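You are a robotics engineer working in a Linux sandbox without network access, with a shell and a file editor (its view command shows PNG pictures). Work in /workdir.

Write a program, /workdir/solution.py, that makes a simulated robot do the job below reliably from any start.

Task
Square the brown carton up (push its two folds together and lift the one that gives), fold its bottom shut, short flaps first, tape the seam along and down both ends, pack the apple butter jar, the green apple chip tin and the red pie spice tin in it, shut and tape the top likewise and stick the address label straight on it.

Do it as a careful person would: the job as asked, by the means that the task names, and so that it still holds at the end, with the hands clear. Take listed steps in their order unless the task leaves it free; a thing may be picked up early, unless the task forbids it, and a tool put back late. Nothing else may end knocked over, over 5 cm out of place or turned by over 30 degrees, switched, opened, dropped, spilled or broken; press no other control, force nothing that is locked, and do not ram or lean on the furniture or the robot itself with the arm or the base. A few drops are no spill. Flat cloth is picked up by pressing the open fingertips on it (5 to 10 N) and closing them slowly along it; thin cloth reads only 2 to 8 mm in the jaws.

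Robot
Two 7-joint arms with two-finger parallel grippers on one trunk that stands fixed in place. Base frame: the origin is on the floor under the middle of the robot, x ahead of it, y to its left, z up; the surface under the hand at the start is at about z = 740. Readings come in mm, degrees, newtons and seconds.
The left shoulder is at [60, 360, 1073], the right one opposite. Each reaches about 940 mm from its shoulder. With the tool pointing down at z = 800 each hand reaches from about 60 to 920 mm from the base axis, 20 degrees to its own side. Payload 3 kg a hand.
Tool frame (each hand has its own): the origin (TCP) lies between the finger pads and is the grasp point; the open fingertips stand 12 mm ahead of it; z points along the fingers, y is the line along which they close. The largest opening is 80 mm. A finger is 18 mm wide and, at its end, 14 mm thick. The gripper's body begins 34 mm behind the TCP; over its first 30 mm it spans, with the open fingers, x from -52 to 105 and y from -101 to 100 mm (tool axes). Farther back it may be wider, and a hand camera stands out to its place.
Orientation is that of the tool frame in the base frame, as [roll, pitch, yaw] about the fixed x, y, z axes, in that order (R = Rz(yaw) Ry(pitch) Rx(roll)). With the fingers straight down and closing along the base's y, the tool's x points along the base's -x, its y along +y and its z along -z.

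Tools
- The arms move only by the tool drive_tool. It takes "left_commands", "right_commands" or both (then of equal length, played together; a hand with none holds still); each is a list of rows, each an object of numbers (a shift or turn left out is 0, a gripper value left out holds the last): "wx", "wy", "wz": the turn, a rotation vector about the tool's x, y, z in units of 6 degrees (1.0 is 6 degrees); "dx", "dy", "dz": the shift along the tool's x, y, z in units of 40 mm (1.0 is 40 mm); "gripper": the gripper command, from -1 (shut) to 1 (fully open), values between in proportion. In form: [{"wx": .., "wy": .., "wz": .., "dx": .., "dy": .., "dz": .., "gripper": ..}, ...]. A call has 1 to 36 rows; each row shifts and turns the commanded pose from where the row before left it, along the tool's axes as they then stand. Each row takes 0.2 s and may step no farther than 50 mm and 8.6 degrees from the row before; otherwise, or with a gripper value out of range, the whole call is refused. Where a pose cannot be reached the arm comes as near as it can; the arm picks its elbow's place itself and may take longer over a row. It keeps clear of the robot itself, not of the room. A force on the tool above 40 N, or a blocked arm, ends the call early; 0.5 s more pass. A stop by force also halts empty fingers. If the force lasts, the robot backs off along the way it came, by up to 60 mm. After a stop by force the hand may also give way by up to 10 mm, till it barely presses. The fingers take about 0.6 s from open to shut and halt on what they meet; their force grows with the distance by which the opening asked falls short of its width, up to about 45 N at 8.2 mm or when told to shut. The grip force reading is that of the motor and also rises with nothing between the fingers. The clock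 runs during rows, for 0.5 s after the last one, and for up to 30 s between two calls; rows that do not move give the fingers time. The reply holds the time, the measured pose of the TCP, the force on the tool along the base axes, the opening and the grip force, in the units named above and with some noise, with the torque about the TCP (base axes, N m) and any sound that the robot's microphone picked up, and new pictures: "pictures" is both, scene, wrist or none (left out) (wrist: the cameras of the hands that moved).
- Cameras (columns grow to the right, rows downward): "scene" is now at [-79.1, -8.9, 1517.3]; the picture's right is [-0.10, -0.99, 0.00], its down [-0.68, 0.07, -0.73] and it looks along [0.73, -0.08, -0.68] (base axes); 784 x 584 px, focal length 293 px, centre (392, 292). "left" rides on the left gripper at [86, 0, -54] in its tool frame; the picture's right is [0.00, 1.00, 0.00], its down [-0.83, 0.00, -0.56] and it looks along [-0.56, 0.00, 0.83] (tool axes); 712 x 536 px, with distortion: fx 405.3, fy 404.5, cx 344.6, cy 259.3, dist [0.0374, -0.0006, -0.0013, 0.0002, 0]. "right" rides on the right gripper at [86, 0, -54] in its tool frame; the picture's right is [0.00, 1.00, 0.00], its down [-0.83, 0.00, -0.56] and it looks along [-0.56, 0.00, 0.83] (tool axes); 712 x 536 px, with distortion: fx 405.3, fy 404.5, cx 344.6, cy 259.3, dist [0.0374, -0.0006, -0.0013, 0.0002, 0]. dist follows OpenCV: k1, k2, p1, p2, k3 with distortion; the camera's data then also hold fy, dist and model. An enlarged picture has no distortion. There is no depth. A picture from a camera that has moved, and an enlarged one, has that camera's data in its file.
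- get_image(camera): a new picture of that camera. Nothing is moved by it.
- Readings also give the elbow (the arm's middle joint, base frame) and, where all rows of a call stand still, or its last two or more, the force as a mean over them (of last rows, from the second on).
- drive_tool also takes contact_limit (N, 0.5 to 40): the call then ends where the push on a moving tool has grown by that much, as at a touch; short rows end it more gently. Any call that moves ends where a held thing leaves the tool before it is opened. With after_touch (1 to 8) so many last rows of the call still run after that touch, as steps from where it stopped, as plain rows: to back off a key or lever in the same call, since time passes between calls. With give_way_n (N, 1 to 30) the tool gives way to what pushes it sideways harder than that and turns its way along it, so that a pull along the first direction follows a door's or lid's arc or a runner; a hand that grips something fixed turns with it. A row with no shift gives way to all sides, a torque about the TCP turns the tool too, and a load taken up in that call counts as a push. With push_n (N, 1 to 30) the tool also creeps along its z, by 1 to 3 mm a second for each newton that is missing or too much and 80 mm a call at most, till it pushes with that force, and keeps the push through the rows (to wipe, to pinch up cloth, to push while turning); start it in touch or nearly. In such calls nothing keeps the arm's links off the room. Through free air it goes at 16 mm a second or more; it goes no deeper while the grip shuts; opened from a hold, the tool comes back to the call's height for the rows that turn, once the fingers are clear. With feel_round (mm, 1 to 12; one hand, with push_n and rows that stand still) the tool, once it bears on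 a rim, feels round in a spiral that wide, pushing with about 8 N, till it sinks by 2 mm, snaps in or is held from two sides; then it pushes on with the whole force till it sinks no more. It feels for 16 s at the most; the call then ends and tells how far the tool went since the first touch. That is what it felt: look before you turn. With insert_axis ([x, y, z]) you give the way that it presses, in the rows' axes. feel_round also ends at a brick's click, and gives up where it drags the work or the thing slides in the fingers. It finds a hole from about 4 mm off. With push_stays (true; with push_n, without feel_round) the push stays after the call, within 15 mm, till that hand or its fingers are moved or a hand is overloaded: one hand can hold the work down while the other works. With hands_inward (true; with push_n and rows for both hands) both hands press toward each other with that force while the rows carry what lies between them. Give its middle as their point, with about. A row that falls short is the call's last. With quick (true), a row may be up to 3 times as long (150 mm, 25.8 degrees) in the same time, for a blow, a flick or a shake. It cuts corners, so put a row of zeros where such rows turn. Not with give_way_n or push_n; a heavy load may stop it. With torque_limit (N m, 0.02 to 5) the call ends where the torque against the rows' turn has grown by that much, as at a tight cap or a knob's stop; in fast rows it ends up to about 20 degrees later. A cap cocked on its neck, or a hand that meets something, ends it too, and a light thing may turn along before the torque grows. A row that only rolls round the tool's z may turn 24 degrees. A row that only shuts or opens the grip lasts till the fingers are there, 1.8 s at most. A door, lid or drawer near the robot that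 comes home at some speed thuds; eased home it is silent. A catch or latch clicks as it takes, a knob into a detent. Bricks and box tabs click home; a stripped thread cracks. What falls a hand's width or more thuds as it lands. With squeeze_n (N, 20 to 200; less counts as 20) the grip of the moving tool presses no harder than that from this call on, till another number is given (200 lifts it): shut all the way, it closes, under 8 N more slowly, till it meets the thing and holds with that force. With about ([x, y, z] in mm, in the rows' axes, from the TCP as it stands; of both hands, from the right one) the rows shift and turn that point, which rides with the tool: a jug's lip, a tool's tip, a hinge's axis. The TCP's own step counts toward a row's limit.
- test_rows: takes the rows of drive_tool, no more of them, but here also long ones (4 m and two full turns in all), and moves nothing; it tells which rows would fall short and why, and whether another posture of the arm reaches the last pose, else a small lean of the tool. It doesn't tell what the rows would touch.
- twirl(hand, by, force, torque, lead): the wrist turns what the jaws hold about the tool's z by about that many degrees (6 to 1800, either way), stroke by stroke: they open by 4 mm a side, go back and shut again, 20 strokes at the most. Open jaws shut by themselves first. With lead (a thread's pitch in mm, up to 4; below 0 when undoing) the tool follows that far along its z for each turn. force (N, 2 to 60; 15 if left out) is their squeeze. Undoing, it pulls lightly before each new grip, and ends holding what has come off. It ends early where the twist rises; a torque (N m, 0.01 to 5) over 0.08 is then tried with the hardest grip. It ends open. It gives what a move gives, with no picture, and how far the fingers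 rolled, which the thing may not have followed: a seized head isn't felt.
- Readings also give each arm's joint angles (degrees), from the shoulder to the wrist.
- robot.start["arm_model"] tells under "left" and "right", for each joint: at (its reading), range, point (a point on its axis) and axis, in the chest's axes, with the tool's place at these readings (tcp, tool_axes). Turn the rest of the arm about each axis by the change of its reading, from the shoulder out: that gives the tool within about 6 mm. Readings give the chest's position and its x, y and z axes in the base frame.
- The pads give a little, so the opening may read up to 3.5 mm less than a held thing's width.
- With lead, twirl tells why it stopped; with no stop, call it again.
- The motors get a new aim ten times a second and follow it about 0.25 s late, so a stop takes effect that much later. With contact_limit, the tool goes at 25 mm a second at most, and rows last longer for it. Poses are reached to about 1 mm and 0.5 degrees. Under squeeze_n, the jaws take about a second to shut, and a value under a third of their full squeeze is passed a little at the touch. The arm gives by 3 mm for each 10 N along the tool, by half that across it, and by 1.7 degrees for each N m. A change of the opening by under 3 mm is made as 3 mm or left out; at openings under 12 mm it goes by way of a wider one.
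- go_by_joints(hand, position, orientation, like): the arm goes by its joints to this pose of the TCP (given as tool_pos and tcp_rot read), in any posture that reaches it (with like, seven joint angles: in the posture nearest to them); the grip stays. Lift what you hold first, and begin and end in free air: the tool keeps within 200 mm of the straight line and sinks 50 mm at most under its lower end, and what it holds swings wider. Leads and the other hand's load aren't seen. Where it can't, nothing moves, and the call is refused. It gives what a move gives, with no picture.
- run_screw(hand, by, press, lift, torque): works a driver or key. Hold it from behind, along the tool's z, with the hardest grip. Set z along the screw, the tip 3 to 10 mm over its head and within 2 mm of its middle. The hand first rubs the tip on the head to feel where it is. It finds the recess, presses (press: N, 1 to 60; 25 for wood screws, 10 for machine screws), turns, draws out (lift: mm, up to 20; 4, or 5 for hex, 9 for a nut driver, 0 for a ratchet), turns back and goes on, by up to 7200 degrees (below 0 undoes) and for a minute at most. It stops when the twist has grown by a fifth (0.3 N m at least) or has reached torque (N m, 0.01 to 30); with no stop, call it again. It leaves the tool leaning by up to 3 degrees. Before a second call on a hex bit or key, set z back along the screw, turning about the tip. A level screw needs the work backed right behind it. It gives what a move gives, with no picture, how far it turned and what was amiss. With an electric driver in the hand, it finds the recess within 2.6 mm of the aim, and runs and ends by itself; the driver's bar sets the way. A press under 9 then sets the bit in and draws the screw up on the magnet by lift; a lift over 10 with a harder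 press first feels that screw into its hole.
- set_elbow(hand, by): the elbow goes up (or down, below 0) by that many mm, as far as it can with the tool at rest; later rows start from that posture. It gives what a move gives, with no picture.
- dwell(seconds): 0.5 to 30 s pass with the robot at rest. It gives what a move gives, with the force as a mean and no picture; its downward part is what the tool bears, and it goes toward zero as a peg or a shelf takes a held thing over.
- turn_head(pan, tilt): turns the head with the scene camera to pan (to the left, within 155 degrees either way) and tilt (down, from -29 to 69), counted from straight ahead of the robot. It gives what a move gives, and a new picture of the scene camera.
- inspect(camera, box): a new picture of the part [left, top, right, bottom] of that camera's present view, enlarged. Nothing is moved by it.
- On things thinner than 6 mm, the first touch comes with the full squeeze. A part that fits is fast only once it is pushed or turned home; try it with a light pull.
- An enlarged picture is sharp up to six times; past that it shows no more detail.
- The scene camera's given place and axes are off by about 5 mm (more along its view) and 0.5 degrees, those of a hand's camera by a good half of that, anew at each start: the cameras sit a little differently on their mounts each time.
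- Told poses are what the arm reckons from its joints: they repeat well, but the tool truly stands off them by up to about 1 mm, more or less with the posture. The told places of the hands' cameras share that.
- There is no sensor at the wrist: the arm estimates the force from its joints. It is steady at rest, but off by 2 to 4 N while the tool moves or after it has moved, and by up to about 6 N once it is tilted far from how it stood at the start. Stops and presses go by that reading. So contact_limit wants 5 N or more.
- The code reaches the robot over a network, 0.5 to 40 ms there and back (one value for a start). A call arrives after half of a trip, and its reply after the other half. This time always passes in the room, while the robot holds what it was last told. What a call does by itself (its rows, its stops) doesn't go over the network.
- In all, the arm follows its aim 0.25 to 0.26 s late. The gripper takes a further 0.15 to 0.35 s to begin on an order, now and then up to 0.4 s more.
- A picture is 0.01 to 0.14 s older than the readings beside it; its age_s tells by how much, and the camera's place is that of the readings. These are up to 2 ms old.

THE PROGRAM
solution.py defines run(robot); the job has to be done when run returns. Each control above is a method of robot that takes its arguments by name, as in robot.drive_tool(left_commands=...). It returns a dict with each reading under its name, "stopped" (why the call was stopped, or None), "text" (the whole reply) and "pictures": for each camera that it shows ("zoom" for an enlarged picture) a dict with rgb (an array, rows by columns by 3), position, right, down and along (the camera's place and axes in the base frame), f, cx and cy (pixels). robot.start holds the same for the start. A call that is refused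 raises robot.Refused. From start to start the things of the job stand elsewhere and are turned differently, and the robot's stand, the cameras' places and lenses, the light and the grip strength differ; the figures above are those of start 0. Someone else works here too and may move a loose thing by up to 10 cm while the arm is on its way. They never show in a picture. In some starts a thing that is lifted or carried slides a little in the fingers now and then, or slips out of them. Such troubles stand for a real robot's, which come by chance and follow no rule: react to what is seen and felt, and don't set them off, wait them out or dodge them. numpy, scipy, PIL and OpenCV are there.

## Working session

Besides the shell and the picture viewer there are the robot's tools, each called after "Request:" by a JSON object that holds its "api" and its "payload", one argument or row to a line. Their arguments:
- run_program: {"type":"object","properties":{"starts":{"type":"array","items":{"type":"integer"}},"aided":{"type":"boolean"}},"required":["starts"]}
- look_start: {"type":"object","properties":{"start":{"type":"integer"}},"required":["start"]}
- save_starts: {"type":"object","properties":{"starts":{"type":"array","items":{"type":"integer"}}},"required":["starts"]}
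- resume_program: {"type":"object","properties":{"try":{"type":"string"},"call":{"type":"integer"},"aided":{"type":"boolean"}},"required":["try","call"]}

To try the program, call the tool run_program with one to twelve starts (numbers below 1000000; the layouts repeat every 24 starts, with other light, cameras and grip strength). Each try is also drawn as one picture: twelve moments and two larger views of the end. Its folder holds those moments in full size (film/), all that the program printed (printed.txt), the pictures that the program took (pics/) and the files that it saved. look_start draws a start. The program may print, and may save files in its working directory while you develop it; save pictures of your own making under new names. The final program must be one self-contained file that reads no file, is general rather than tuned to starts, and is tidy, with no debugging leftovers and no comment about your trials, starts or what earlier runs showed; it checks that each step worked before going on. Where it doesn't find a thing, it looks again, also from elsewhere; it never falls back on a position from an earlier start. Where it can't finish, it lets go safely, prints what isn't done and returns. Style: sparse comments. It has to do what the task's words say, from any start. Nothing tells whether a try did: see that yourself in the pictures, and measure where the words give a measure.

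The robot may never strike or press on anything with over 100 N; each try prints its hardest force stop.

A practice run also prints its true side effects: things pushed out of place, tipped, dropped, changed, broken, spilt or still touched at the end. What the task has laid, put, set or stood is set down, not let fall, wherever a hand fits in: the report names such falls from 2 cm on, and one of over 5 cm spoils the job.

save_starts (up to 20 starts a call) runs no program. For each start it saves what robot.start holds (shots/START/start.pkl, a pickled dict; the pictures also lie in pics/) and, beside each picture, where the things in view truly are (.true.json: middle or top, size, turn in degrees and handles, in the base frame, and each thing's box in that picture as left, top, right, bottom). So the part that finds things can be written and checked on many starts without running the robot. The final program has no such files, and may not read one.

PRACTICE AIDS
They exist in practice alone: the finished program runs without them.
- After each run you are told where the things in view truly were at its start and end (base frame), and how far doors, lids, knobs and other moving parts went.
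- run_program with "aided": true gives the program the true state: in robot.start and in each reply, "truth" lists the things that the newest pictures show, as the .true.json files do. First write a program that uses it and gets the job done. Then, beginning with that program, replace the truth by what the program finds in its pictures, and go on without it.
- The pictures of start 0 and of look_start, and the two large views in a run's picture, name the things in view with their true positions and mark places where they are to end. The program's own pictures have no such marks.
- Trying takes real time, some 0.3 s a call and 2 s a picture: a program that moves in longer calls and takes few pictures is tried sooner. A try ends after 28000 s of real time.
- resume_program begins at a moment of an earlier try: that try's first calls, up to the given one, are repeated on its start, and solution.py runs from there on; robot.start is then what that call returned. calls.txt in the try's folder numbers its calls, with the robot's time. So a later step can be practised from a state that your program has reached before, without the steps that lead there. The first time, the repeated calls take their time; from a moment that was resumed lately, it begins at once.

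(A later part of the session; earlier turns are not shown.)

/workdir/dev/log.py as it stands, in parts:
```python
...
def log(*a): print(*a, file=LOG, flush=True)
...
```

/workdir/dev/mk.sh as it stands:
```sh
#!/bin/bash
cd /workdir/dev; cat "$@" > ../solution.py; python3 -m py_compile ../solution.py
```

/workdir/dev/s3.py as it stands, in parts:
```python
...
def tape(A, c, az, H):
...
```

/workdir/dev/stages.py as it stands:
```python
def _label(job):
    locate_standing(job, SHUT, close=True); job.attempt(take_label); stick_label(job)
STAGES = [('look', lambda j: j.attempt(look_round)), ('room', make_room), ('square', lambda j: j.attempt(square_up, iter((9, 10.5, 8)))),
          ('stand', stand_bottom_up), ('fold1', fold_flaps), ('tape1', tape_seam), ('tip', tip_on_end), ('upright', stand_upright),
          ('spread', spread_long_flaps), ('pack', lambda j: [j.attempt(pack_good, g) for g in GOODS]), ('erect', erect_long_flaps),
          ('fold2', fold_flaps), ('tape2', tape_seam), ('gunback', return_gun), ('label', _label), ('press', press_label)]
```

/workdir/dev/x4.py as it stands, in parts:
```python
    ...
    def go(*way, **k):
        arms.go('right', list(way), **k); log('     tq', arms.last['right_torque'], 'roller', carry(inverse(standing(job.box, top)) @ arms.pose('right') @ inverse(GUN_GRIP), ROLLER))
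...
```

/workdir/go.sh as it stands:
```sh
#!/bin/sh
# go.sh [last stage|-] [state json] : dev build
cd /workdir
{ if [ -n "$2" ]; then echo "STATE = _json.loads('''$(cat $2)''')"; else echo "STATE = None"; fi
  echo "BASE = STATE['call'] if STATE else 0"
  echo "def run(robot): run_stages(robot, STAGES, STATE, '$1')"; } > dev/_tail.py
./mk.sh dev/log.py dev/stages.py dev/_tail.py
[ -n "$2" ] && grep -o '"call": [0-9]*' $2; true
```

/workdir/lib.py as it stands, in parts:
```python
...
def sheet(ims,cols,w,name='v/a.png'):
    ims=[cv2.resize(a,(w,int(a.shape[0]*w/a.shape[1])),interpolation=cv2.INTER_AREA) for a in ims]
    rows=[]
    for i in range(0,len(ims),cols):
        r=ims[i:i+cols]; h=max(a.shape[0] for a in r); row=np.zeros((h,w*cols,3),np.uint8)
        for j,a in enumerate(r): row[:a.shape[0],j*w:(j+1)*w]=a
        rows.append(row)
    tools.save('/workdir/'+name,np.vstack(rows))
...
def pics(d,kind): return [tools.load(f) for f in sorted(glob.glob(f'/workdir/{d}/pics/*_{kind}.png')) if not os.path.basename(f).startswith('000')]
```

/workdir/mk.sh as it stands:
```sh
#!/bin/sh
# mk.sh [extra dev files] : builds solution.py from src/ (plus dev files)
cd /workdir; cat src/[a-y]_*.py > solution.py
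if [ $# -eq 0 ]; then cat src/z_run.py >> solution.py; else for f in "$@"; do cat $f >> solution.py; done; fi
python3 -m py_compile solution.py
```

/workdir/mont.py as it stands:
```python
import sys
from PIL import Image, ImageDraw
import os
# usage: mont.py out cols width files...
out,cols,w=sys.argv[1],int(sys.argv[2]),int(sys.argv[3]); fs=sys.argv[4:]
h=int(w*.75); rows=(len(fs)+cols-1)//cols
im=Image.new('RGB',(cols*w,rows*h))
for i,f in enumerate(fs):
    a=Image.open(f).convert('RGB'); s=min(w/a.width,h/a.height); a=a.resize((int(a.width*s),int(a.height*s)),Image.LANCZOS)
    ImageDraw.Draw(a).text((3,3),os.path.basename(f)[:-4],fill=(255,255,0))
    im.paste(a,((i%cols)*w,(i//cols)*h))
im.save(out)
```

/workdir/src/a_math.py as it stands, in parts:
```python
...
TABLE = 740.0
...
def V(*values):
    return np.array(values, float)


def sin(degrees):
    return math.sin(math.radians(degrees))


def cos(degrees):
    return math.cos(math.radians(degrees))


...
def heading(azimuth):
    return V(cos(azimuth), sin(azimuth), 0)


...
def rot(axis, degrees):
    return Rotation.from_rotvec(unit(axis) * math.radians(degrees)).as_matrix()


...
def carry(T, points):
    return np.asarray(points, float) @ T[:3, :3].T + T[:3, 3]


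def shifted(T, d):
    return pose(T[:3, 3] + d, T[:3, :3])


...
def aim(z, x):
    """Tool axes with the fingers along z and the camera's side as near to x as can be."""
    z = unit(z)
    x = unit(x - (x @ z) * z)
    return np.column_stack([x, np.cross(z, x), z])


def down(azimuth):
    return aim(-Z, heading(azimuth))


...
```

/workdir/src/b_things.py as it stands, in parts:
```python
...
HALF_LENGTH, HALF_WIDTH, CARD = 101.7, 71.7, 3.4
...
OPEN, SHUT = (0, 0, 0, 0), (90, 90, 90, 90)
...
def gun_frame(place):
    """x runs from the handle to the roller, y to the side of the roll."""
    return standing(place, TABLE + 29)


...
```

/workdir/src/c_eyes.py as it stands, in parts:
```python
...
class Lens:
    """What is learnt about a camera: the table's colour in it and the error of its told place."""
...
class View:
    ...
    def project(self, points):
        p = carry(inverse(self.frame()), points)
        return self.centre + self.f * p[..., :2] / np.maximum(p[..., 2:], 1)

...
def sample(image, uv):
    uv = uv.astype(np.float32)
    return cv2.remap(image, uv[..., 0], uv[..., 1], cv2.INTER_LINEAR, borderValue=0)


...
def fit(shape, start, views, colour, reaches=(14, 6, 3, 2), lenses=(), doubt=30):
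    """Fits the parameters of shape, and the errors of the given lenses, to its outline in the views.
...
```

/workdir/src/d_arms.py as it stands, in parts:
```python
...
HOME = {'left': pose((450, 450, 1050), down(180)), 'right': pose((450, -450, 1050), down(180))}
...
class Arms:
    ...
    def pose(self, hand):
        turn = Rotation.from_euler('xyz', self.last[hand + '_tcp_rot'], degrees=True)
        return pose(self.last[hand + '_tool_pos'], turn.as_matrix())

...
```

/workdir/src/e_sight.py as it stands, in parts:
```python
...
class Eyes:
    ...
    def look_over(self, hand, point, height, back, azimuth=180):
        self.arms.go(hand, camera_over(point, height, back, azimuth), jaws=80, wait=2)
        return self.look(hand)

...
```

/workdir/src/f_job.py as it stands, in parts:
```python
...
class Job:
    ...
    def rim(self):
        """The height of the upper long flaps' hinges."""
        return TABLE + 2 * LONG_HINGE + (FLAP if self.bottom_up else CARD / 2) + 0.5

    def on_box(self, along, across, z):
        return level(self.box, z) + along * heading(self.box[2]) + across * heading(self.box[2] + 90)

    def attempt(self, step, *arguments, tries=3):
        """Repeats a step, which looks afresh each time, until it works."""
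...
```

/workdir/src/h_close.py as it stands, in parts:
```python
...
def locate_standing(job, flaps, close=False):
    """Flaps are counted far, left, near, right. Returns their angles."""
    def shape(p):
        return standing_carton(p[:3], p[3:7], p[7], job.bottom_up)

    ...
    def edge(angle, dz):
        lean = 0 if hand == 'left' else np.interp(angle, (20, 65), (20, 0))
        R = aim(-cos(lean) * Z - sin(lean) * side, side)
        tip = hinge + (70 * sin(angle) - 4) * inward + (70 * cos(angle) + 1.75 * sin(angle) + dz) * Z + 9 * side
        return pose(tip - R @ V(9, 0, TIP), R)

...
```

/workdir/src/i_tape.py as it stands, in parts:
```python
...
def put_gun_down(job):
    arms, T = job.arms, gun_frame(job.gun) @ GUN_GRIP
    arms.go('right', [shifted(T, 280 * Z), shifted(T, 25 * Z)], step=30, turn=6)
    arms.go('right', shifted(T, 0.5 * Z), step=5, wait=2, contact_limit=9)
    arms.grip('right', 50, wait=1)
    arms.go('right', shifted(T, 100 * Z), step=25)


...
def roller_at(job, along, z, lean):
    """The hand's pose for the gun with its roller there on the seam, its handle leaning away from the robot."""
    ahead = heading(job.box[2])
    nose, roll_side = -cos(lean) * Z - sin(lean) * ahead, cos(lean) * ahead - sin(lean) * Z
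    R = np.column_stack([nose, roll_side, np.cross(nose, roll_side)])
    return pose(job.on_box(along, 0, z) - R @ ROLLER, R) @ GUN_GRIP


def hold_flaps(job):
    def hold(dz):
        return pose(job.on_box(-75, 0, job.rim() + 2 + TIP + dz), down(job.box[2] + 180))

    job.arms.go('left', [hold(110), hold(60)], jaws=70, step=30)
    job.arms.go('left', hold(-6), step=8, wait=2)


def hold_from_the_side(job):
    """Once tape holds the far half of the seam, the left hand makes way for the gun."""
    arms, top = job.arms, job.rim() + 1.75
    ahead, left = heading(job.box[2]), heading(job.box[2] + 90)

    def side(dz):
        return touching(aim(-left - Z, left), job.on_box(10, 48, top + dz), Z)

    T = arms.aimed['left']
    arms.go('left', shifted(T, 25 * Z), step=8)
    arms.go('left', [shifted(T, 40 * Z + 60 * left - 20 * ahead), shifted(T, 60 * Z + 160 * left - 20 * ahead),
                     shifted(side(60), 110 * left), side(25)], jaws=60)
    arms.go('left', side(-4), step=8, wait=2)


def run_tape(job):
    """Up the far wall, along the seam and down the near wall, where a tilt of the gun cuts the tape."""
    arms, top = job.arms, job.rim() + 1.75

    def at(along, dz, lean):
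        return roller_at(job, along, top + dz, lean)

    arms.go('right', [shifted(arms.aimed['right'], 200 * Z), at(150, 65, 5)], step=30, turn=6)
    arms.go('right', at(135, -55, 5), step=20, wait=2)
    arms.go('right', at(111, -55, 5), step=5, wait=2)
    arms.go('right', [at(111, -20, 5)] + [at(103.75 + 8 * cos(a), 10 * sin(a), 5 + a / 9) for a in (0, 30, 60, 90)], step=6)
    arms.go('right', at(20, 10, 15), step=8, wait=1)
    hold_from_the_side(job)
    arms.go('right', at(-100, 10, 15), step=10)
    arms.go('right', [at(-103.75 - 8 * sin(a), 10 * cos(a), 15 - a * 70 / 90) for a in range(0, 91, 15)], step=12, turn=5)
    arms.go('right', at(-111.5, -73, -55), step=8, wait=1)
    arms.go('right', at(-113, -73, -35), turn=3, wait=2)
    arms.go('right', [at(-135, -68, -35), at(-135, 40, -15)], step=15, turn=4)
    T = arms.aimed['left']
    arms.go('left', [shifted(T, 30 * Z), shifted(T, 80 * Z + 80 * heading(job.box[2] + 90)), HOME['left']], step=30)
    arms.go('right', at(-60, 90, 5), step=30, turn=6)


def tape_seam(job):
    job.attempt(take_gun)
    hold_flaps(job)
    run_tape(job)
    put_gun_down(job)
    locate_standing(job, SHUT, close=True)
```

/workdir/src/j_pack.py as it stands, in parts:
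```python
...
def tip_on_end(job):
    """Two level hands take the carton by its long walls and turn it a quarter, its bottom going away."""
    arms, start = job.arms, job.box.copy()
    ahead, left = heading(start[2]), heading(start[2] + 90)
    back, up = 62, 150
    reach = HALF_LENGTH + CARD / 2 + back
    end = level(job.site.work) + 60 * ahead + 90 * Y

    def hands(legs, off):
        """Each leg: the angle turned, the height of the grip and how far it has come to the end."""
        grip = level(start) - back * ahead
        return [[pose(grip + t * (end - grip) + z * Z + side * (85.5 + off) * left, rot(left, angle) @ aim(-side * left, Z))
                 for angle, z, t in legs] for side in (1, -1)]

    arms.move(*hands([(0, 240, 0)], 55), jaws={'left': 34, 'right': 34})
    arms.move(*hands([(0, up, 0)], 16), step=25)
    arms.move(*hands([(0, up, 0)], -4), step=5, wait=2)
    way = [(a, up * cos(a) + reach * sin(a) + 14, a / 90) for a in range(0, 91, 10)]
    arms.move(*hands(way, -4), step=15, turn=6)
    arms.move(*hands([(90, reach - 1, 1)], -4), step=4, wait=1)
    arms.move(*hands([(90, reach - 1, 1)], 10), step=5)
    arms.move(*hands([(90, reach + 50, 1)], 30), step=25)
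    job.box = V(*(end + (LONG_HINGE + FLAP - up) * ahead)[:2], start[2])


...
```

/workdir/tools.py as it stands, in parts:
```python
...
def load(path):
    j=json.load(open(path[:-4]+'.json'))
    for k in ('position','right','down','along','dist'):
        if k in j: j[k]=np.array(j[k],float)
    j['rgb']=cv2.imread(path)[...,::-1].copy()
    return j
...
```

View /workdir/v/a.png

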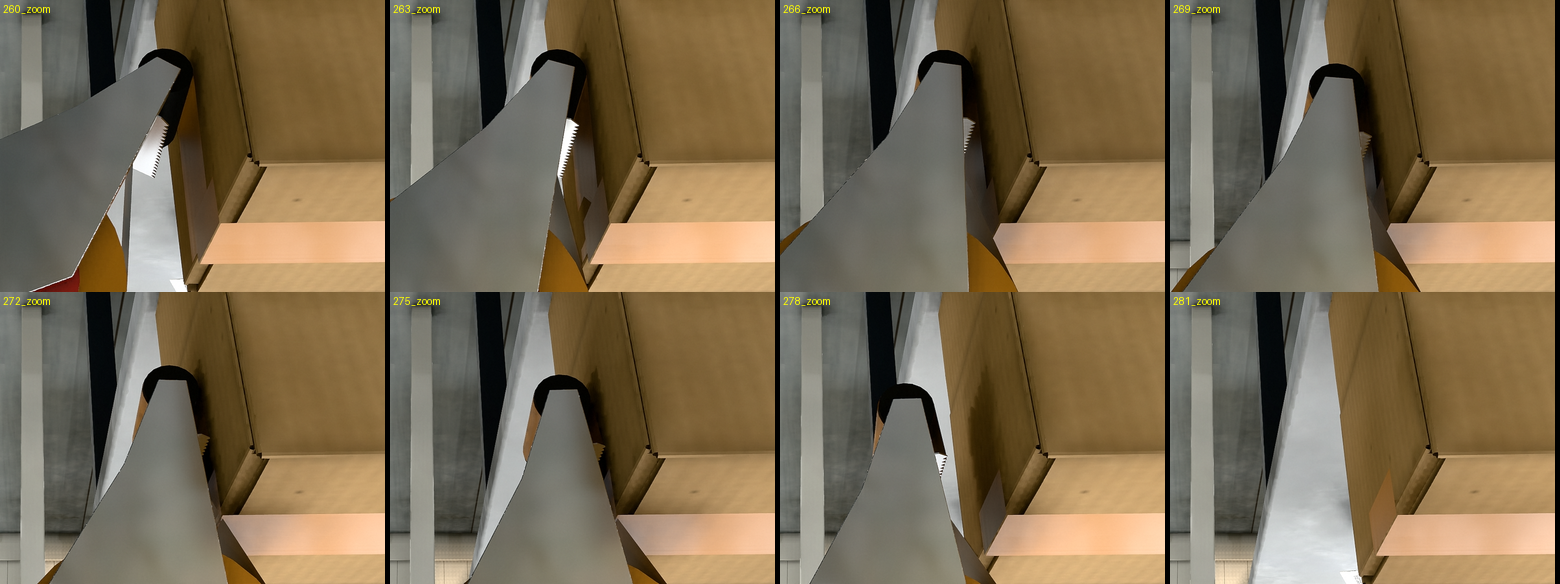

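```bash
cd /workdir && ls runs/046_start0/pics/ | head -8; cat > t10.py <<'E'
from lib import *
st=json.load(open('runs/044_start0/state_fold1.json'))
L=Lens(3,.3); L.grey,L.error=map(np.array,st['lenses']['right'])
v=View(pics('runs/046_start0','right')[0],L)
p,sh=fit(gun_red_parts,V(*st['gun']),[v],'red'); print(p,sh)
ims=[]
for w in (-25,24):
    us=np.arange(-40,170,.3); vs=np.arange(80,-80,-.3)
    P=carry(gun_frame(p),np.array([[(u,vv,w) for u in us] for vv in vs]))
    im=np.clip(sample(v.rgb,v.project(P)),0,255).astype(np.uint8)
    for u in range(-40,170,20): cv2.line(im,(int((u+40)/.3),0),(int((u+40)/.3),im.shape[0]),(0,255,255),1); cv2.putText(im,str(u),(int((u+40)/.3)+2,12),0,.4,(0,0,255))
    for vv in range(-80,80,20): cv2.line(im,(0,int((80-vv)/.3)),(im.shape[1],int((80-vv)/.3)),(0,255,255),1); cv2.putText(im,str(vv),(2,int((80-vv)/.3)-2),0,.4,(0,0,255))
    ims.append(im)
sheet(ims,2,700)
E
python3 t10.py
```

```text
215_scene.json
215_scene.png
216_zoom.json
216_zoom.png
218_right.json
218_right.png
232_right.json
232_right.png
[ 732.9 -526.3   -7.1] 0.971830985915493
```

View /workdir/v/a.png

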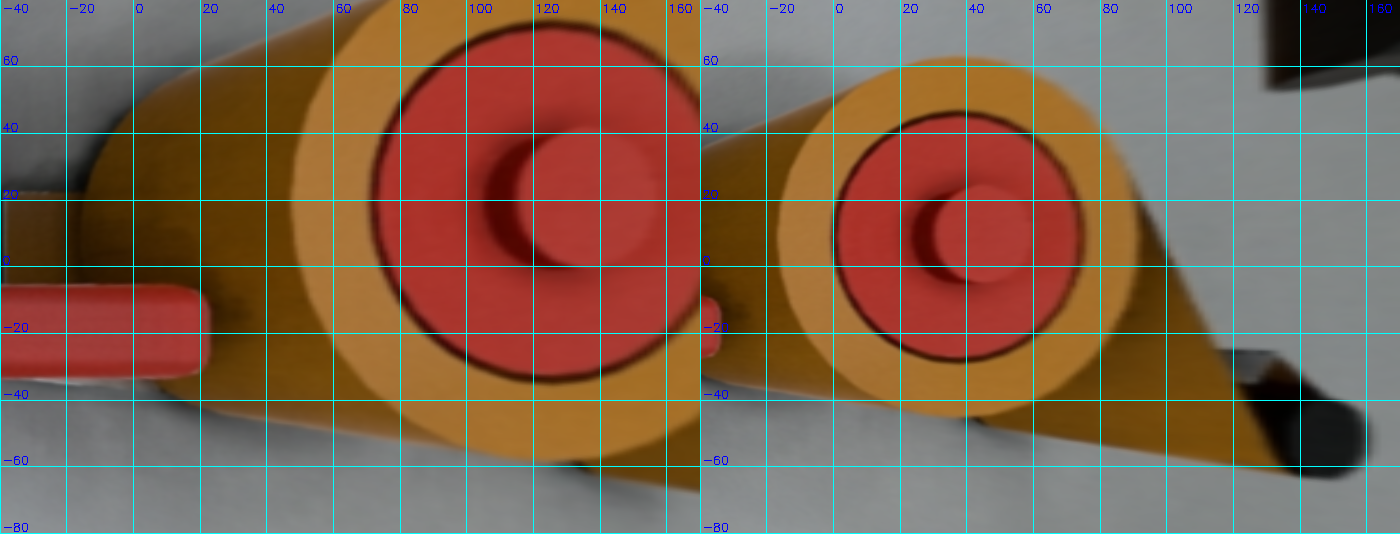

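```bash
cd /workdir
python3 - <<'E'
p='src/i_tape.py'; s=open(p).read()
a=s.index("def run_tape"); 
s=s[:a]+'''def run_tape(job):
    """Up the far wall, along the seam and down the near wall, where a tilt of the gun cuts the tape."""
    arms, top = job.arms, job.rim() + 1.75

    def at(along, dz, lean):
        return roller_at(job, along, top + dz, lean)

    arms.go('right', [shifted(arms.aimed['right'], 200 * Z), at(145, 50, 5)], step=30, turn=6)
    arms.go('right', at(135, -55, 5), step=20, wait=2)
    arms.go('right', at(110, -55, 5), step=5, wait=2)
    arms.go('right', [at(110, -20, 5)] + [at(103.75 + 7 * cos(a), 9 * sin(a), 5 + a / 9) for a in (0, 30, 60, 90)], step=6)
    arms.go('right', at(20, 9, 15), step=8, wait=1)
    hold_from_the_side(job)
    arms.go('right', at(-97, 9, 15), step=10)
    arms.go('right', [at(-100 - 10.5 * sin(a), 9 * cos(a), 15 - a * 77 / 90) for a in range(0, 91, 15)], step=12, turn=5)
    arms.go('right', at(-110.5, -69, -62), step=8, wait=1)
    # The deeper the cut, the longer the end, but the sooner the roll strikes the carton's edge.
    for depth, lean in ((69, -42), (67, -39), (64, -37), (60, -35), (55, -33), (48, -30)):
        arms.go('right', at(-112, -depth, lean), turn=3, wait=1)
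        if 'snap' in arms.last['text']:
            break
    arms.go('right', [at(-135, -depth, lean), at(-135, 40, -15)], step=15, turn=4)
    T = arms.aimed['left']
    arms.go('left', [shifted(T, 30 * Z), shifted(T, 80 * Z + 80 * heading(job.box[2] + 90)), HOME['left']], step=30)
    arms.go('right', at(-60, 90, 5), step=30, turn=6)


def taped_share(job, view, stations):
    """At how many of the stations (along, z) the middle of the carton differs in colour from its sides."""
    def colours(across):
        points = np.array([[job.on_box(along, b, z) for b in across] for along, z in stations])
        return np.log(np.median(sample(view.rgb, view.project(points)), axis=1) + 10)

    sides = (colours(range(-55, -36, 2)) + colours(range(37, 56, 2))) / 2
    contrast = np.linalg.norm(colours(range(-12, 13, 2)) - sides, axis=1)
    log('     contrast', (contrast * 100).round().astype(int))
    return (contrast > 0.1).mean()


def tape_holds(job):
    """Whether tape is seen along the seam and down both ends."""
    _, (view,) = locate_standing(job, SHUT)
    top, wall = job.rim() + 1.75, HALF_LENGTH + CARD / 2
    seam = taped_share(job, view, [(along, top) for along in range(-90, 91, 10)])
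    near = taped_share(job, view, [(-wall, top - depth) for depth in range(10, 70, 3)])
    job.arms.go('left', pose(job.on_box(40, 120, top + 120), down(job.box[2] + 100)), jaws=80)
    view = job.eyes.look_over('left', job.on_box(wall, 0, 0), top - TABLE + 110, 75, job.box[2] + 15)
    far = taped_share(job, view, [(wall, top - depth) for depth in range(10, 70, 3)])
    job.arms.go('left', pose(job.on_box(40, 120, top + 120), down(job.box[2] + 100)))
    return seam, near, far


def tape_seam(job):
    job.attempt(take_gun)
    hold_flaps(job)
    run_tape(job)
    put_gun_down(job)
    log(tape_holds(job))
'''
s=s.replace("arms.go('left', side(-4), step=8, wait=2)","arms.go('left', side(-6), step=8, wait=2)")
open(p,'w').write(s)
p='src/j_pack.py'; s=open(p).read()
s=s.replace("rot(left, angle) @ aim(-side * left, Z))","rot(left, angle - 20) @ aim(-side * left, Z))")
s=s.replace("""    arms, start = job.arms, job.box.copy()
""","""    locate_standing(job, SHUT)
    arms, start = job.arms, job.box.copy()
""")
open(p,'w').write(s)
E
./go.sh - runs/044_start0/state_fold1.json
```

```text
"call": 176
```

Request:
{"api": "resume_program", "payload": {
  "try": "044_start0",
  "call": 176,
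  "aided": true
}}

```text
start 0: the program ran to its end; ended at 638 s after 135 calls; force stops 1, the hardest at 47 N; side effects: parcel back top is still touched; parcel front top is still touched; red pie spice tin was let fall 3 cm into its place; picture: runs/049_start0/film.png
truly, at the start (base frame, mm): brown carton middle [646.0, -33.0, 742.0], turned -85.0 degrees; apple butter jar middle [726.0, 272.0, 773.0], turned 1.0 degrees; brown carton inside top [601.0, -38.0, 813.0], turned -85.0 degrees; green apple chip tin middle [732.0, 158.0, 775.0], turned -71.0 degrees; red pie spice tin middle [810.0, 46.0, 767.0], turned 113.0 degrees; address label middle [626.0, -371.0, 815.0], turned -71.0 degrees; brown carton back bottom flap middle [573.0, -181.0, 751.0], turned to 0.0 degrees (shut 90.0, open 0.0); label feeder middle [650.0, -362.0, 777.0], turned -71.0 degrees; brown carton back wall middle [659.0, -173.0, 751.0], turned to 178.0 degrees (shut 90.0, open 0.0); brown carton left bottom flap middle [561.0, -11.0, 748.0], turned to 0.0 degrees (shut 90.0, open 0.0); brown carton left wall middle [643.0, -3.0, 748.0], turned to 2.0 degrees (shut 90.0, open 0.0); brown carton front bottom flap middle [560.0, -42.0, 742.0], turned to 0.0 degrees (shut 90.0, open 0.0); brown carton back top flap middle [745.0, -164.0, 751.0], turned to 0.0 degrees (shut 90.0, open 0.0); brown carton left top flap middle [725.0, 5.0, 748.0], turned to 0.0 degrees (shut 90.0, open 0.0); brown carton front top flap middle [731.0, -25.0, 742.0], turned to 0.0 degrees (shut 90.0, open 0.0)
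truly, at the end (base frame, mm): brown carton middle [613.0, -63.0, 792.0], turned -179.0 degrees; apple butter jar middle [678.0, 6.0, 780.0], turned 2.0 degrees; green apple chip tin middle [568.0, 7.0, 782.0], turned -88.0 degrees; red pie spice tin middle [620.0, 7.0, 773.0], turned 81.0 degrees; address label middle [626.0, -371.0, 815.0], turned -71.0 degrees; brown carton back wall middle [610.0, 81.0, 792.0], turned to 90.1 degrees (shut 90.0, open 0.0); brown carton front bottom flap middle [612.0, -27.0, 742.0], turned to 90.0 degrees (shut 90.0, open 0.0); brown carton back bottom flap middle [611.0, 45.0, 742.0], turned to 90.0 degrees (shut 90.0, open 0.0); brown carton left bottom flap middle [678.0, 10.0, 745.0], turned to 89.7 degrees (shut 90.0, open 0.0); brown carton left wall middle [713.0, 11.0, 792.0], turned to 89.9 degrees (shut 90.0, open 0.0); brown carton front top flap middle [613.0, -95.0, 860.0], turned to -62.5 degrees (shut 90.0, open 0.0); brown carton left top flap middle [714.0, 11.0, 875.0], turned to -0.7 degrees (shut 90.0, open 0.0); brown carton right bottom flap middle [545.0, 8.0, 745.0], turned to 89.7 degrees (shut 90.0, open 0.0); brown carton back top flap middle [609.0, 108.0, 866.0], turned to -49.9 degrees (shut 90.0, open 0.0); brown carton right wall middle [510.0, 7.0, 792.0], turned to 89.9 degrees (shut 90.0, open 0.0); brown carton right top flap middle [510.0, 7.0, 875.0], turned to 0.0 degrees (shut 90.0, open 0.0)
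truly, parts that move: brown carton back bottom flap turns from 90 (shut) to 0 (open) degrees: 0 at the start, 0 to 90.1 on the way, 90 at the end; brown carton back wall turns from 90 (shut) to 0 (open) degrees: 178 at the start, 90.1 to 178 on the way, 90.1 at the end; brown carton left bottom flap turns from 90 (shut) to 0 (open) degrees: 0 at the start, 0 to 89.8 on the way, 89.7 at the end; brown carton left wall turns from 90 (shut) to 0 (open) degrees: 2 at the start, 2 to 89.9 on the way, 89.9 at the end; brown carton front bottom flap turns from 90 (shut) to 0 (open) degrees: 0 at the start, 0 to 90.1 on the way, 90 at the end; brown carton back top flap turns from 90 (shut) to 0 (open) degrees: 0 at the start, -95 to 1.7 on the way, -49.9 at the end; brown carton left top flap turns from 90 (shut) to 0 (open) degrees: 0 at the start, -9.4 to 0 on the way, -0.7 at the end; brown carton front top flap turns from 90 (shut) to 0 (open) degrees: 0 at the start, -100.1 to 0.7 on the way, -62.5 at the end
Trying again: stopped in row 7 (left hand): the force on the tool passed its limit at 47 N (the readings are from after the stop); the commanded pose is now the measured one
Trying again: the red pie spice tin is not where it was
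FAILED pack at call 311: the red pie spice tin is not where it was
```

```bash
cd /workdir && cat > lg.sh <<'E'
#!/bin/sh
# lg.sh RUN FROM TO [width] : compact log between two patterns
sed -n "/$2/,/$3/p" /workdir/runs/$1*/log.txt | grep -v "^  File\|^    [a-z~^]\|>home:\|>swing:" | sed 's/drive [a-z_]*:[0-9]*>//; s/_logged_box:[0-9]*>//; s/ g[0-9]* / /g' | cut -c1-${4:-210}
E
chmod +x lg.sh; ./lg.sh 049 "^187" "FAILED"
```

```text
187 [389.0] run_tape:1292 |r p803.4,3.8,1142.3 F-2.4,-1.4,-5.0 o22.1 q14,50,1,53,75,76,86 
188 [391.2] run_tape:1293 |r p792.4,4.2,1038.3 F-2.4,-1.9,-4.5 o22.1 q15,52,-1,62,79,74,75 
189 [393.1] run_tape:1294 |r p769.2,2.9,1038.7 F2.8,-0.5,-4.2 o22.1 q15,45,-0,72,80,72,70 
190 [396.9] run_tape:1295 |r p791.7,4.2,1091.7 F-0.4,-0.6,-3.0 o22.1 q14,51,-0,57,77,78,90 heard: rip, rip
191 [399.8] run_tape:1296 |r p707.0,1.7,1093.4 F-2.2,-1.0,2.5 o22.1 q16,32,-1,87,80,75,80 heard: rip, rip
192 [401.2] hold_from_the_side:1279 |l p535.9,1.8,944.5 F-0.3,-0.1,-0.1 o70.1 q23,17,14,116,-6,48,43 
193 [405.9] hold_from_the_side:1280 |l p618.8,55.3,952.8 F-2.9,0.2,0.3 o60.0 q13,20,9,116,63,43,-114 heard: rip
194 [407.7] hold_from_the_side:1282 |l p619.0,53.8,928.1 F-5.5,-2.7,15.0 o60.0 q15,22,7,116,66,42,-118 
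195 [410.6] run_tape:1298 |r p589.9,-2.8,1090.9 F-4.6,-0.8,-1.1 o22.1 q18,13,1,114,84,70,72 heard: rip, rip
196 [416.2] run_tape:1299 |r p352.4,-9.8,1030.1 F-4.3,-1.1,-2.5 o22.1 q25,-19,14,163,133,58,-33 heard: rip
197 [418.7] run_tape:1300 |r p352.7,-9.5,961.4 F-4.8,-1.9,-4.9 o22.1 q23,-5,14,162,136,66,-45 heard: rip
198 [420.9] run_tape:1303 |r p399.0,-7.9,1004.2 F-5.1,-0.4,-3.0 o22.1 q22,-8,11,154,122,58,-14 
199 [421.8] run_tape:1303 |r p406.1,-7.3,1011.4 F-11.0,-2.3,-0.7 o22.1 q22,-8,11,153,119,57,-8 
200 [422.8] run_tape:1303 |r p411.0,-6.8,1017.2 F-9.0,-0.9,-2.1 o22.1 q22,-8,11,152,117,57,-4 
201 [423.7] run_tape:1303 |r p417.0,-7.2,1023.8 F-9.8,-1.6,-1.5 o22.1 q22,-9,10,151,116,57,-1 
202 [424.7] run_tape:1303 |r p423.7,-7.5,1031.7 F-9.4,-2.3,-0.8 o22.1 q21,-9,10,150,114,57,3 heard: snap
203 [427.4] run_tape:1306 |r p458.5,-6.6,1140.0 F-2.9,-1.1,-4.5 o22.1 q20,-15,8,141,96,57,42 
204 [431.8] run_tape:1308 |l p449.4,450.4,1049.8 F-1.4,-0.4,0.3 o60.0 q-18,-24,5,147,2,58,-14 
205 [433.3] run_tape:1309 |r p597.1,-2.5,1183.9 F-2.9,-1.0,-3.3 o22.1 q16,6,4,111,82,68,72 
206 [439.6] put_gun_down:1241 |r p690.9,-538.6,798.4 F-1.5,0.8,-3.0 o22.1 q-9,38,-6,113,23,13,-27 
207 [441.6] put_gun_down:1242 |r p691.2,-539.0,772.9 F-1.0,0.4,-2.1 o22.1 q-10,42,-4,112,24,10,-28 
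208 [442.8] put_gun_down:1243 |r p691.2,-539.0,773.0 F-0.7,-0.1,1.1 o49.9 q-10,42,-4,112,24,10,-28 
209 [444.1] put_gun_down:1244 |r p691.0,-539.1,872.8 F-1.1,-0.1,-0.3 o49.9 q-6,29,-9,116,20,20,-24 
211 [447.1] inspe locate_box:778  [613.0, -67.0, 861.0] 2.0 90
      box standing [609.8   4.7   2.2] [90.4 85.3 90.  85.7 90.3]
     contrast [20 19 19 20 19 20 20 18 17 19 19 19 21 20 19 18 19 17 19]
     contrast [121 121 122 116 116 116 118 114 106 113 121 111 116 120 120 116 111  38  10   8]
212 [450.5] tape_holds:1330 |l p647.5,127.8,1034.0 F-0.9,-0.4,0.0 o79.9 q4,17,20,102,-6,62,-52 
213 [454.4] look_over:689 |l p705.6,6.9,969.4 F-0.3,-0.4,-0.7 o79.9 q8,44,30,74,-22,68,-123 
214 [454.4] get_i tape_holds:1331>look_over:690 back B=90.1 back T=1.7 front B=90.1 left B=89.8 left wall=89.9 right B=89.8 right wall=89.9 [613.0, -67.0, 861.0] 2.0 90
     contrast [ 97 101 104 102  99  99  99  97  95  94  95  96  94  92  92  91  89  74   9   6]
215 [457.2] tape_holds:1333 |l p647.0,126.7,1033.2 F-0.2,-0.1,0.0 o79.9 q4,17,19,102,-6,62,-52 
(np.float64(1.0), np.float64(0.95), np.float64(0.9))
== tape1 done, call 215, t=457 box [609.8   4.7   2.2]
218 [461.6] inspe locate_box:778  [613.0, -67.0, 861.0] 2.0 90
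      box standing [609.8   4.7   2.1] [90.3 85.2 90.  85.8 90.4]
219 [465.2] tip_on_end:1362 |l p542.5,142.7,981.0 F-2.6,-2.8,1.0 o34.1 q14,17,-12,134,95,91,10 |r p551.8,-137.9,979.4 F-2.8,-2.0,-0.5 o34.1 q8,20,-7,129,91,92,11 
220 [466.6] tip_on_end:1363 |l p543.9,102.6,891.1 F-3.4,-2.6,1.4 o34.1 q16,32,-10,128,101,92,2 |r p550.0,-98.1,890.1 F-2.6,-0.6,-0.3 o34.1 q12,33,-5,124,96,91,3 
221 [468.3] tip_on_end:1364 |l p544.8,88.5,891.2 F-2.4,8.0,2.7 o34.1 q17,31,-9,128,103,90,2 |r p550.3,-83.4,889.7 F-2.0,-11.8,1.5 o34.1 q12,33,-4,124,97,89,3 
222 [472.9] tip_on_end:1366 |l p667.5,189.1,919.0 F-2.1,5.7,-1.0 o34.3 q7,40,-12,106,94,96,105 |r p672.3,16.9,920.1 F-2.3,-11.0,2.0 o34.3 q15,46,2,95,100,81,108 
223 [474.4] tip_on_end:1367 |l p667.2,190.4,907.0 F-4.5,9.6,7.7 o34.1 q6,42,-12,105,94,96,104 |r p672.8,18.3,907.2 F-2.3,-9.9,6.1 o33.8 q15,48,2,94,100,80,107 
224 [475.7] tip_on_end:1368 |l p665.9,197.9,905.1 F-2.3,-2.1,0.8 o34.1 q7,43,-13,105,94,98,104 |r p670.7,8.6,904.0 F-2.3,-0.8,-0.6 o34.1 q15,47,1,95,100,81,107 
225 [476.9] tip_on_end:1369 |l p665.3,217.7,955.6 F-2.7,-2.7,0.0 o34.1 q6,36,-14,107,92,99,107 |r p672.3,-11.7,955.4 F-2.3,-1.6,-0.6 o34.1 q13,40,1,99,98,82,110 
== tip done, call 225, t=477 box [641.3 101.2   2.1]
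229 [485.3] inspe locate_box:778 back B=90.1 back T=1.2 left B=89.7 left wall=89.9 [642.0, 30.0, 843.0] 92.0 90
      box on its end [639.9 101.2   2.2] []
230 [489.4] hang_by_flap:1057 |l p498.0,95.4,981.5 F-3.1,-3.6,-0.2 o78.2 q-16,-6,56,148,-120,44,61 
231 [490.8] hang_by_flap:1058 |l p549.6,98.0,961.8 F-3.4,-2.8,-0.2 o78.2 q-18,9,54,142,-128,50,58 
232 [492.9] hang_by_flap:1059 |l p549.3,97.6,966.6 F-5.4,-0.9,10.9 o3.6 q-18,8,54,142,-128,52,59 
233 [497.5] stand_upright:1380 |l p712.7,12.1,936.6 F-0.2,1.0,-0.5 o3.4 q-1,51,43,74,-35,68,-44 
234 [499.6] stand_upright:1381 |l p712.9,12.1,891.0 F-1.2,0.2,-0.2 o3.4 q-0,54,41,75,-36,64,-44 
235 [501.0] stand_upright:1382 |l p713.0,12.2,891.2 F-0.6,-0.2,0.7 o30.2 q-0,54,41,75,-36,64,-44 
236 [502.3] stand_upright:1383 |l p712.7,12.4,950.5 F-0.9,-0.3,-0.5 o30.2 q-1,51,44,74,-35,70,-45 
239 [508.3] inspe locate_box:778 back T=1.2 [614.0, -61.0, 792.0] -179.0 90
240 [511.8] look_over:689 |l p527.4,9.0,1081.0 F-0.8,-0.1,0.2 o79.7 q25,6,13,110,-1,65,39 
241 [511.8] get_i locate_box:788>look_over:690 back T=1.2 front B=90.1 left wall=89.9 right B=89.7 right wall=89.9 [614.0, -61.0, 792.0] -179.0 90
      box standing [612.7  10.9   1.1] [ 0.1  1.3  1.   0.9 90.6]
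== upright done, call 242, t=515 box [612.7  10.9   1.1]
243 [518.8] spread_long_flaps:1397 |l p611.5,59.1,957.5 F-0.4,-1.1,-1.0 o59.8 q36,18,-11,115,32,43,-86 |r p613.8,-39.3,953.6 F-1.9,0.0,-0.1 o60.0 q18,20,10,112,22,41,-80 
244 [524.2] spread_long_flaps:1398 |l p610.0,125.5,854.5 F-0.7,-1.3,4.8 o59.8 q14,25,7,121,32,30,-96 |r p615.1,-104.6,851.9 F-2.6,3.2,6.1 o60.0 q11,28,12,118,27,30,-93 
245 [529.8] spread_long_flaps:1399 |l p450.0,449.5,1049.3 F-0.5,-0.7,-1.0 o59.8 q-10,-24,-3,147,-1,57,-12 |r p450.3,-450.9,1049.4 F-0.3,0.1,0.1 o60.0 q-13,-24,-0,147,-0,57,-13 
== spread done, call 245, t=530 box [612.7  10.9   1.1]
246 [529.8] inspe locate_box:778 back T=-48.0 front T=-50.8 [613.0, -63.0, 792.0] -179.0 90
      box standing [610.6   8.6   1.1] [ -0.3 -47.8   0.  -50.4  90.2]
247 [529.8] inspe search:724>zoom_across:686 back T=-48.0 front T=-50.8 [613.0, -63.0, 792.0] -179.0 90
248 [533.0] take_good:853 |l p756.1,370.0,854.8 F-1.1,-0.8,-0.4 o79.7 q-2,36,1,107,-0,20,-1 
249 [534.3] take_good:854 |l p756.1,369.7,830.8 F-0.9,0.0,0.3 o79.7 q-2,39,1,106,-0,17,-1 
250 [534.3] get_i pack_good:1424>take_good:855 back B=90.0 back T=-48.0 front B=90.0 front T=-50.8 left B=89.7 left wall=89.9 right B=89.7 [613.0, -63.0, 792.0] -179.0 90
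251 [536.4] take_good:859 |l p757.9,372.3,801.1 F-0.5,-0.6,0.2 o79.7 q-2,42,1,105,-0,15,-1 
252 [538.4] take_good:861 |l p757.9,371.9,801.2 F-0.4,-0.1,-0.2 o51.6 q-2,42,1,105,-0,15,-1 
253 [544.6] drive <lambda>:1563>pack_good:1430 |l p672.1,7.3,879.9 F-1.7,-0.5,-2.0 o51.6 q30,35,1,102,-20,28,48 
254 [547.1] drive <lambda>:1563>pack_good:1433 |l p672.8,6.7,825.2 F-0.6,-0.8,8.5 o51.6 q31,41,-1,101,-21,24,49 
255 [549.5] drive <lambda>:1563>pack_good:1434 |l p672.8,6.2,827.4 F-1.0,-1.0,1.6 o63.6 q31,41,-1,101,-21,24,49 
256 [551.7] drive <lambda>:1563>pack_good:1435 |l p673.2,8.3,997.3 F-1.2,-0.2,-0.8 o63.6 q29,25,3,100,-16,41,43 
257 [553.2] look_over:689 |l p586.9,6.4,1018.2 F0.4,0.5,-0.2 o79.9 q26,18,8,103,-3,59,37 
258 [553.2] get_i pack_good:1437>look_over:690 back B=90.0 back T=-48.0 front B=90.0 front T=-50.8 left wall=89.9 right B=89.7 right wall=89.9 [613.0, -63.0, 792.0] -179.0 90
260 [556.5] inspe locate_box:778 back T=-48.0 front T=-50.8 [613.0, -63.0, 792.0] -179.0 90
      box standing [610.6   8.5   1.1] [ -0.3 -47.7   0.  -50.5  90.1]
261 [556.5] inspe search:724>zoom_across:686 back T=-48.0 front T=-50.8 [613.0, -63.0, 792.0] -179.0 90
262 [558.9] take_good:853 |l p557.1,373.3,859.5 F-0.8,1.9,0.3 o79.9 q7,28,-9,111,3,75,-4 
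263 [560.2] take_good:854 |l p556.8,373.8,835.2 F-0.4,2.4,0.3 o79.9 q7,31,-9,111,3,72,-4 
264 [560.2] get_i pack_good:1424>take_good:855 back B=90.0 back T=-48.0 front B=90.0 left B=89.7 left wall=89.9 right B=89.7 right wall=89.9 [613.0, -63.0, 792.0] -179.0 90
265 [562.2] take_good:859 |l p556.1,376.2,805.4 F-1.2,1.6,0.3 o79.9 q6,34,-8,110,4,69,-4 
266 [564.3] take_good:861 |l p556.1,376.3,805.3 F-0.9,1.4,0.3 o53.3 q6,34,-8,110,4,69,-4 
267 [570.4] drive <lambda>:1563>pack_good:1430 |l p561.5,8.0,885.7 F-0.2,1.9,-0.9 o53.3 q28,41,3,84,15,84,26 
268 [573.0] drive <lambda>:1563>pack_good:1433 |l p563.3,7.3,830.6 F-0.8,1.6,10.9 o53.3 q28,46,3,85,14,78,25 
269 [575.5] drive <lambda>:1563>pack_good:1434 |l p563.7,6.5,833.7 F-0.3,2.4,2.3 o65.3 q28,45,3,85,14,77,25 
270 [577.5] drive <lambda>:1563>pack_good:1435 |l p561.9,7.9,997.2 F0.4,1.3,0.1 o65.3 q27,34,4,79,14,96,29 
271 [579.4] look_over:689 |l p587.1,8.2,1014.5 F-2.0,0.9,-0.8 o79.9 q33,18,1,103,-0,59,35 
272 [579.4] get_i pack_good:1437>look_over:690 back B=90.0 back T=-48.0 front B=90.0 front T=-50.8 left B=89.7 left wall=89.9 right B=89.7 right wall=89.9 [613.0, -63.0, 792.0] -179.0 90
274 [582.8] inspe locate_box:778 back T=-48.0 front T=-50.8 [613.0, -63.0, 792.0] -179.0 90
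      box standing [610.5   8.6   1.1] [ -0.2 -47.7   0.  -50.5  90.1]
275 [582.8] inspe search:724>zoom_across:686 back T=-48.0 front T=-50.8 [613.0, -63.0, 792.0] -179.0 90
276 [585.4] take_good:853 |l p660.2,368.1,844.3 F-1.0,0.5,-0.3 o79.9 q15,30,-16,113,12,43,-9 
277 [586.8] take_good:854 |l p660.2,368.2,820.5 F-0.4,1.2,-0.1 o79.9 q16,33,-17,112,14,41,-10 
278 [586.8] get_i pack_good:1424>take_good:855 back B=90.0 back T=-48.0 front B=90.0 left B=89.7 left wall=89.9 right B=89.7 right wall=89.9 [613.0, -63.0, 792.0] -179.0 90
279 [588.8] take_good:859 |l p661.0,371.1,790.2 F0.3,0.9,-0.8 o79.9 q14,37,-16,111,16,38,-11 
280 [590.9] take_good:861 |l p660.9,371.0,790.2 F0.2,0.9,-0.8 o42.7 q14,37,-16,111,16,38,-11 
281 [597.0] drive <lambda>:1563>pack_good:1430 |l p616.1,8.1,872.1 F-1.6,1.2,0.0 o42.7 q38,35,-7,99,9,50,27 
282 [598.8] drive <lambda>:1563>pack_good:1433 |l p628.0,8.2,858.8 F0.8,0.6,-0.8 o42.7 q37,37,-7,97,9,49,27 STOP stopped in row 7 (left hand): the force on the tool passed its limit at 47 N (the readings are fr
283 [601.1] drive <lambda>:1563>let_go:650 |l p628.6,7.8,828.0 F-0.2,0.9,1.2 o42.5 q37,40,-6,97,9,46,27 STOP stopped in row 9 (left hand): the force on the tool changed by as much as was asked; the commanded po
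284 [602.5] drive <lambda>:1563>let_go:651 |l p627.4,7.8,828.1 F0.1,1.0,1.1 o62.4 q37,40,-6,97,9,46,27 
285 [603.6] drive <lambda>:1563>let_go:653 |l p628.3,8.1,857.4 F-0.8,0.5,-1.3 o62.4 q37,37,-7,97,8,49,27 
287 [607.8] inspe locate_box:778 back T=-48.1 front T=-50.7 [613.0, -63.0, 792.0] -179.0 90
      box standing [610.6   8.7   1.1] [ -0.2 -47.7   0.  -50.4  90.1]
288 [607.8] inspe search:724>zoom_across:686 back T=-48.1 front T=-50.7 [613.0, -63.0, 792.0] -179.0 90
289 [607.8] inspe search:724>zoom_across:686 front T=-50.7 [613.0, -63.0, 792.0] -179.0 90
290 [610.0] look_over:689 |l p594.6,499.9,1065.4 F-0.1,1.0,0.3 o79.4 q18,2,-33,118,1,61,-16 
291 [610.0] get_i search:728>look_over:690 front T=-50.7 [613.0, -63.0, 792.0] -179.0 90
292 [612.5] look_over:689 |l p594.0,249.7,1065.3 F-1.1,0.7,-0.8 o79.4 q29,0,-18,119,0,61,11 
293 [612.5] get_i search:728>look_over:690 back B=90.0 back T=-48.1 front T=-50.7 left wall=89.9 right B=89.7 right wall=89.9 [613.0, -63.0, 792.0] -179.0 90
296 [619.5] take_good:853 |l p625.0,3.3,845.7 F-0.7,0.7,-0.4 o79.4 q28,39,4,96,-1,48,33 
297 [620.9] take_good:854 |l p624.9,3.0,823.9 F1.5,0.8,4.5 o79.4 q28,41,4,96,-1,46,32 
298 [620.9] get_i pack_good:1424>take_good:855 back B=90.0 front B=90.0 front T=-63.7 left B=89.7 left wall=89.9 right B=89.7 right wall=89.9 [613.0, -63.0, 792.0] -179.0 90
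299 [622.1] drive <lambda>:1563>let_go:653 |l p624.3,3.6,850.9 F-0.8,-0.5,-1.1 o79.4 q28,38,4,96,-1,49,33 
301 [626.5] inspe locate_box:778 back T=-48.0 front T=-50.8 [613.0, -63.0, 792.0] -179.0 90
      box standing [610.5   8.6   1.1] [ -0.3 -47.6   0.  -50.5  90.1]
302 [626.5] inspe search:724>zoom_across:686 back T=-48.0 front T=-50.8 [613.0, -63.0, 792.0] -179.0 90
303 [626.5] inspe search:724>zoom_across:686 front T=-50.8 [613.0, -63.0, 792.0] -179.0 90
304 [628.7] look_over:689 |l p594.9,500.4,1066.4 F-1.0,0.2,-0.7 o79.4 q6,1,-21,118,0,61,-15 
305 [628.7] get_i search:728>look_over:690 front T=-50.8 [613.0, -63.0, 792.0] -179.0 90
306 [631.1] look_over:689 |l p595.0,250.0,1066.2 F-0.5,0.1,0.2 o79.4 q18,0,-7,119,-0,61,12 
307 [631.1] get_i search:728>look_over:690 back B=90.0 back T=-48.0 front T=-50.8 left wall=89.9 right B=89.7 right wall=89.9 [613.0, -63.0, 792.0] -179.0 90
309 [637.0] take_good:853 |l p621.3,3.1,845.7 F-1.6,0.2,0.7 o79.4 q32,38,1,97,2,48,30 
310 [638.4] take_good:854 |l p621.6,2.6,824.3 F-0.7,-0.1,5.1 o79.4 q31,40,1,97,3,46,30 
311 [638.4] get_i pack_good:1424>take_good:855 back B=90.0 front B=90.0 front T=-62.5 left B=89.7 left wall=89.9 right B=89.7 right wall=89.9 [613.0, -63.0, 792.0] -179.0 90
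FAILED pack at call 311: the red pie spice tin is not where it was
```

```bash
cd /workdir && ls runs/049_start0/pics/*.png | tr '\n' ' ' | sed 's#runs/049_start0/pics/##g'; P=runs/049_start0/pics; python3 mont.py v/a.png 3 520 $(ls $P/*_zoom.png | sed -n 2p) $(ls $P/*_left.png | sed -n '1p;4p;6p;7p;9p')
```

```text
215_scene.png 216_zoom.png 218_right.png 252_zoom.png 255_left.png 260_zoom.png 272_zoom.png 283_zoom.png 285_left.png 290_zoom.png 291_zoom.png 294_left.png 303_left.png 305_zoom.png 306_zoom.png 309_left.png 318_left.png 320_zoom.png 321_zoom.png 324_left.png 334_zoom.png 335_zoom.png 336_zoom.png 338_left.png 340_left.png 345_left.png 348_zoom.png 349_zoom.png 350_zoom.png 352_left.png 354_left.png 359_left.png 
```

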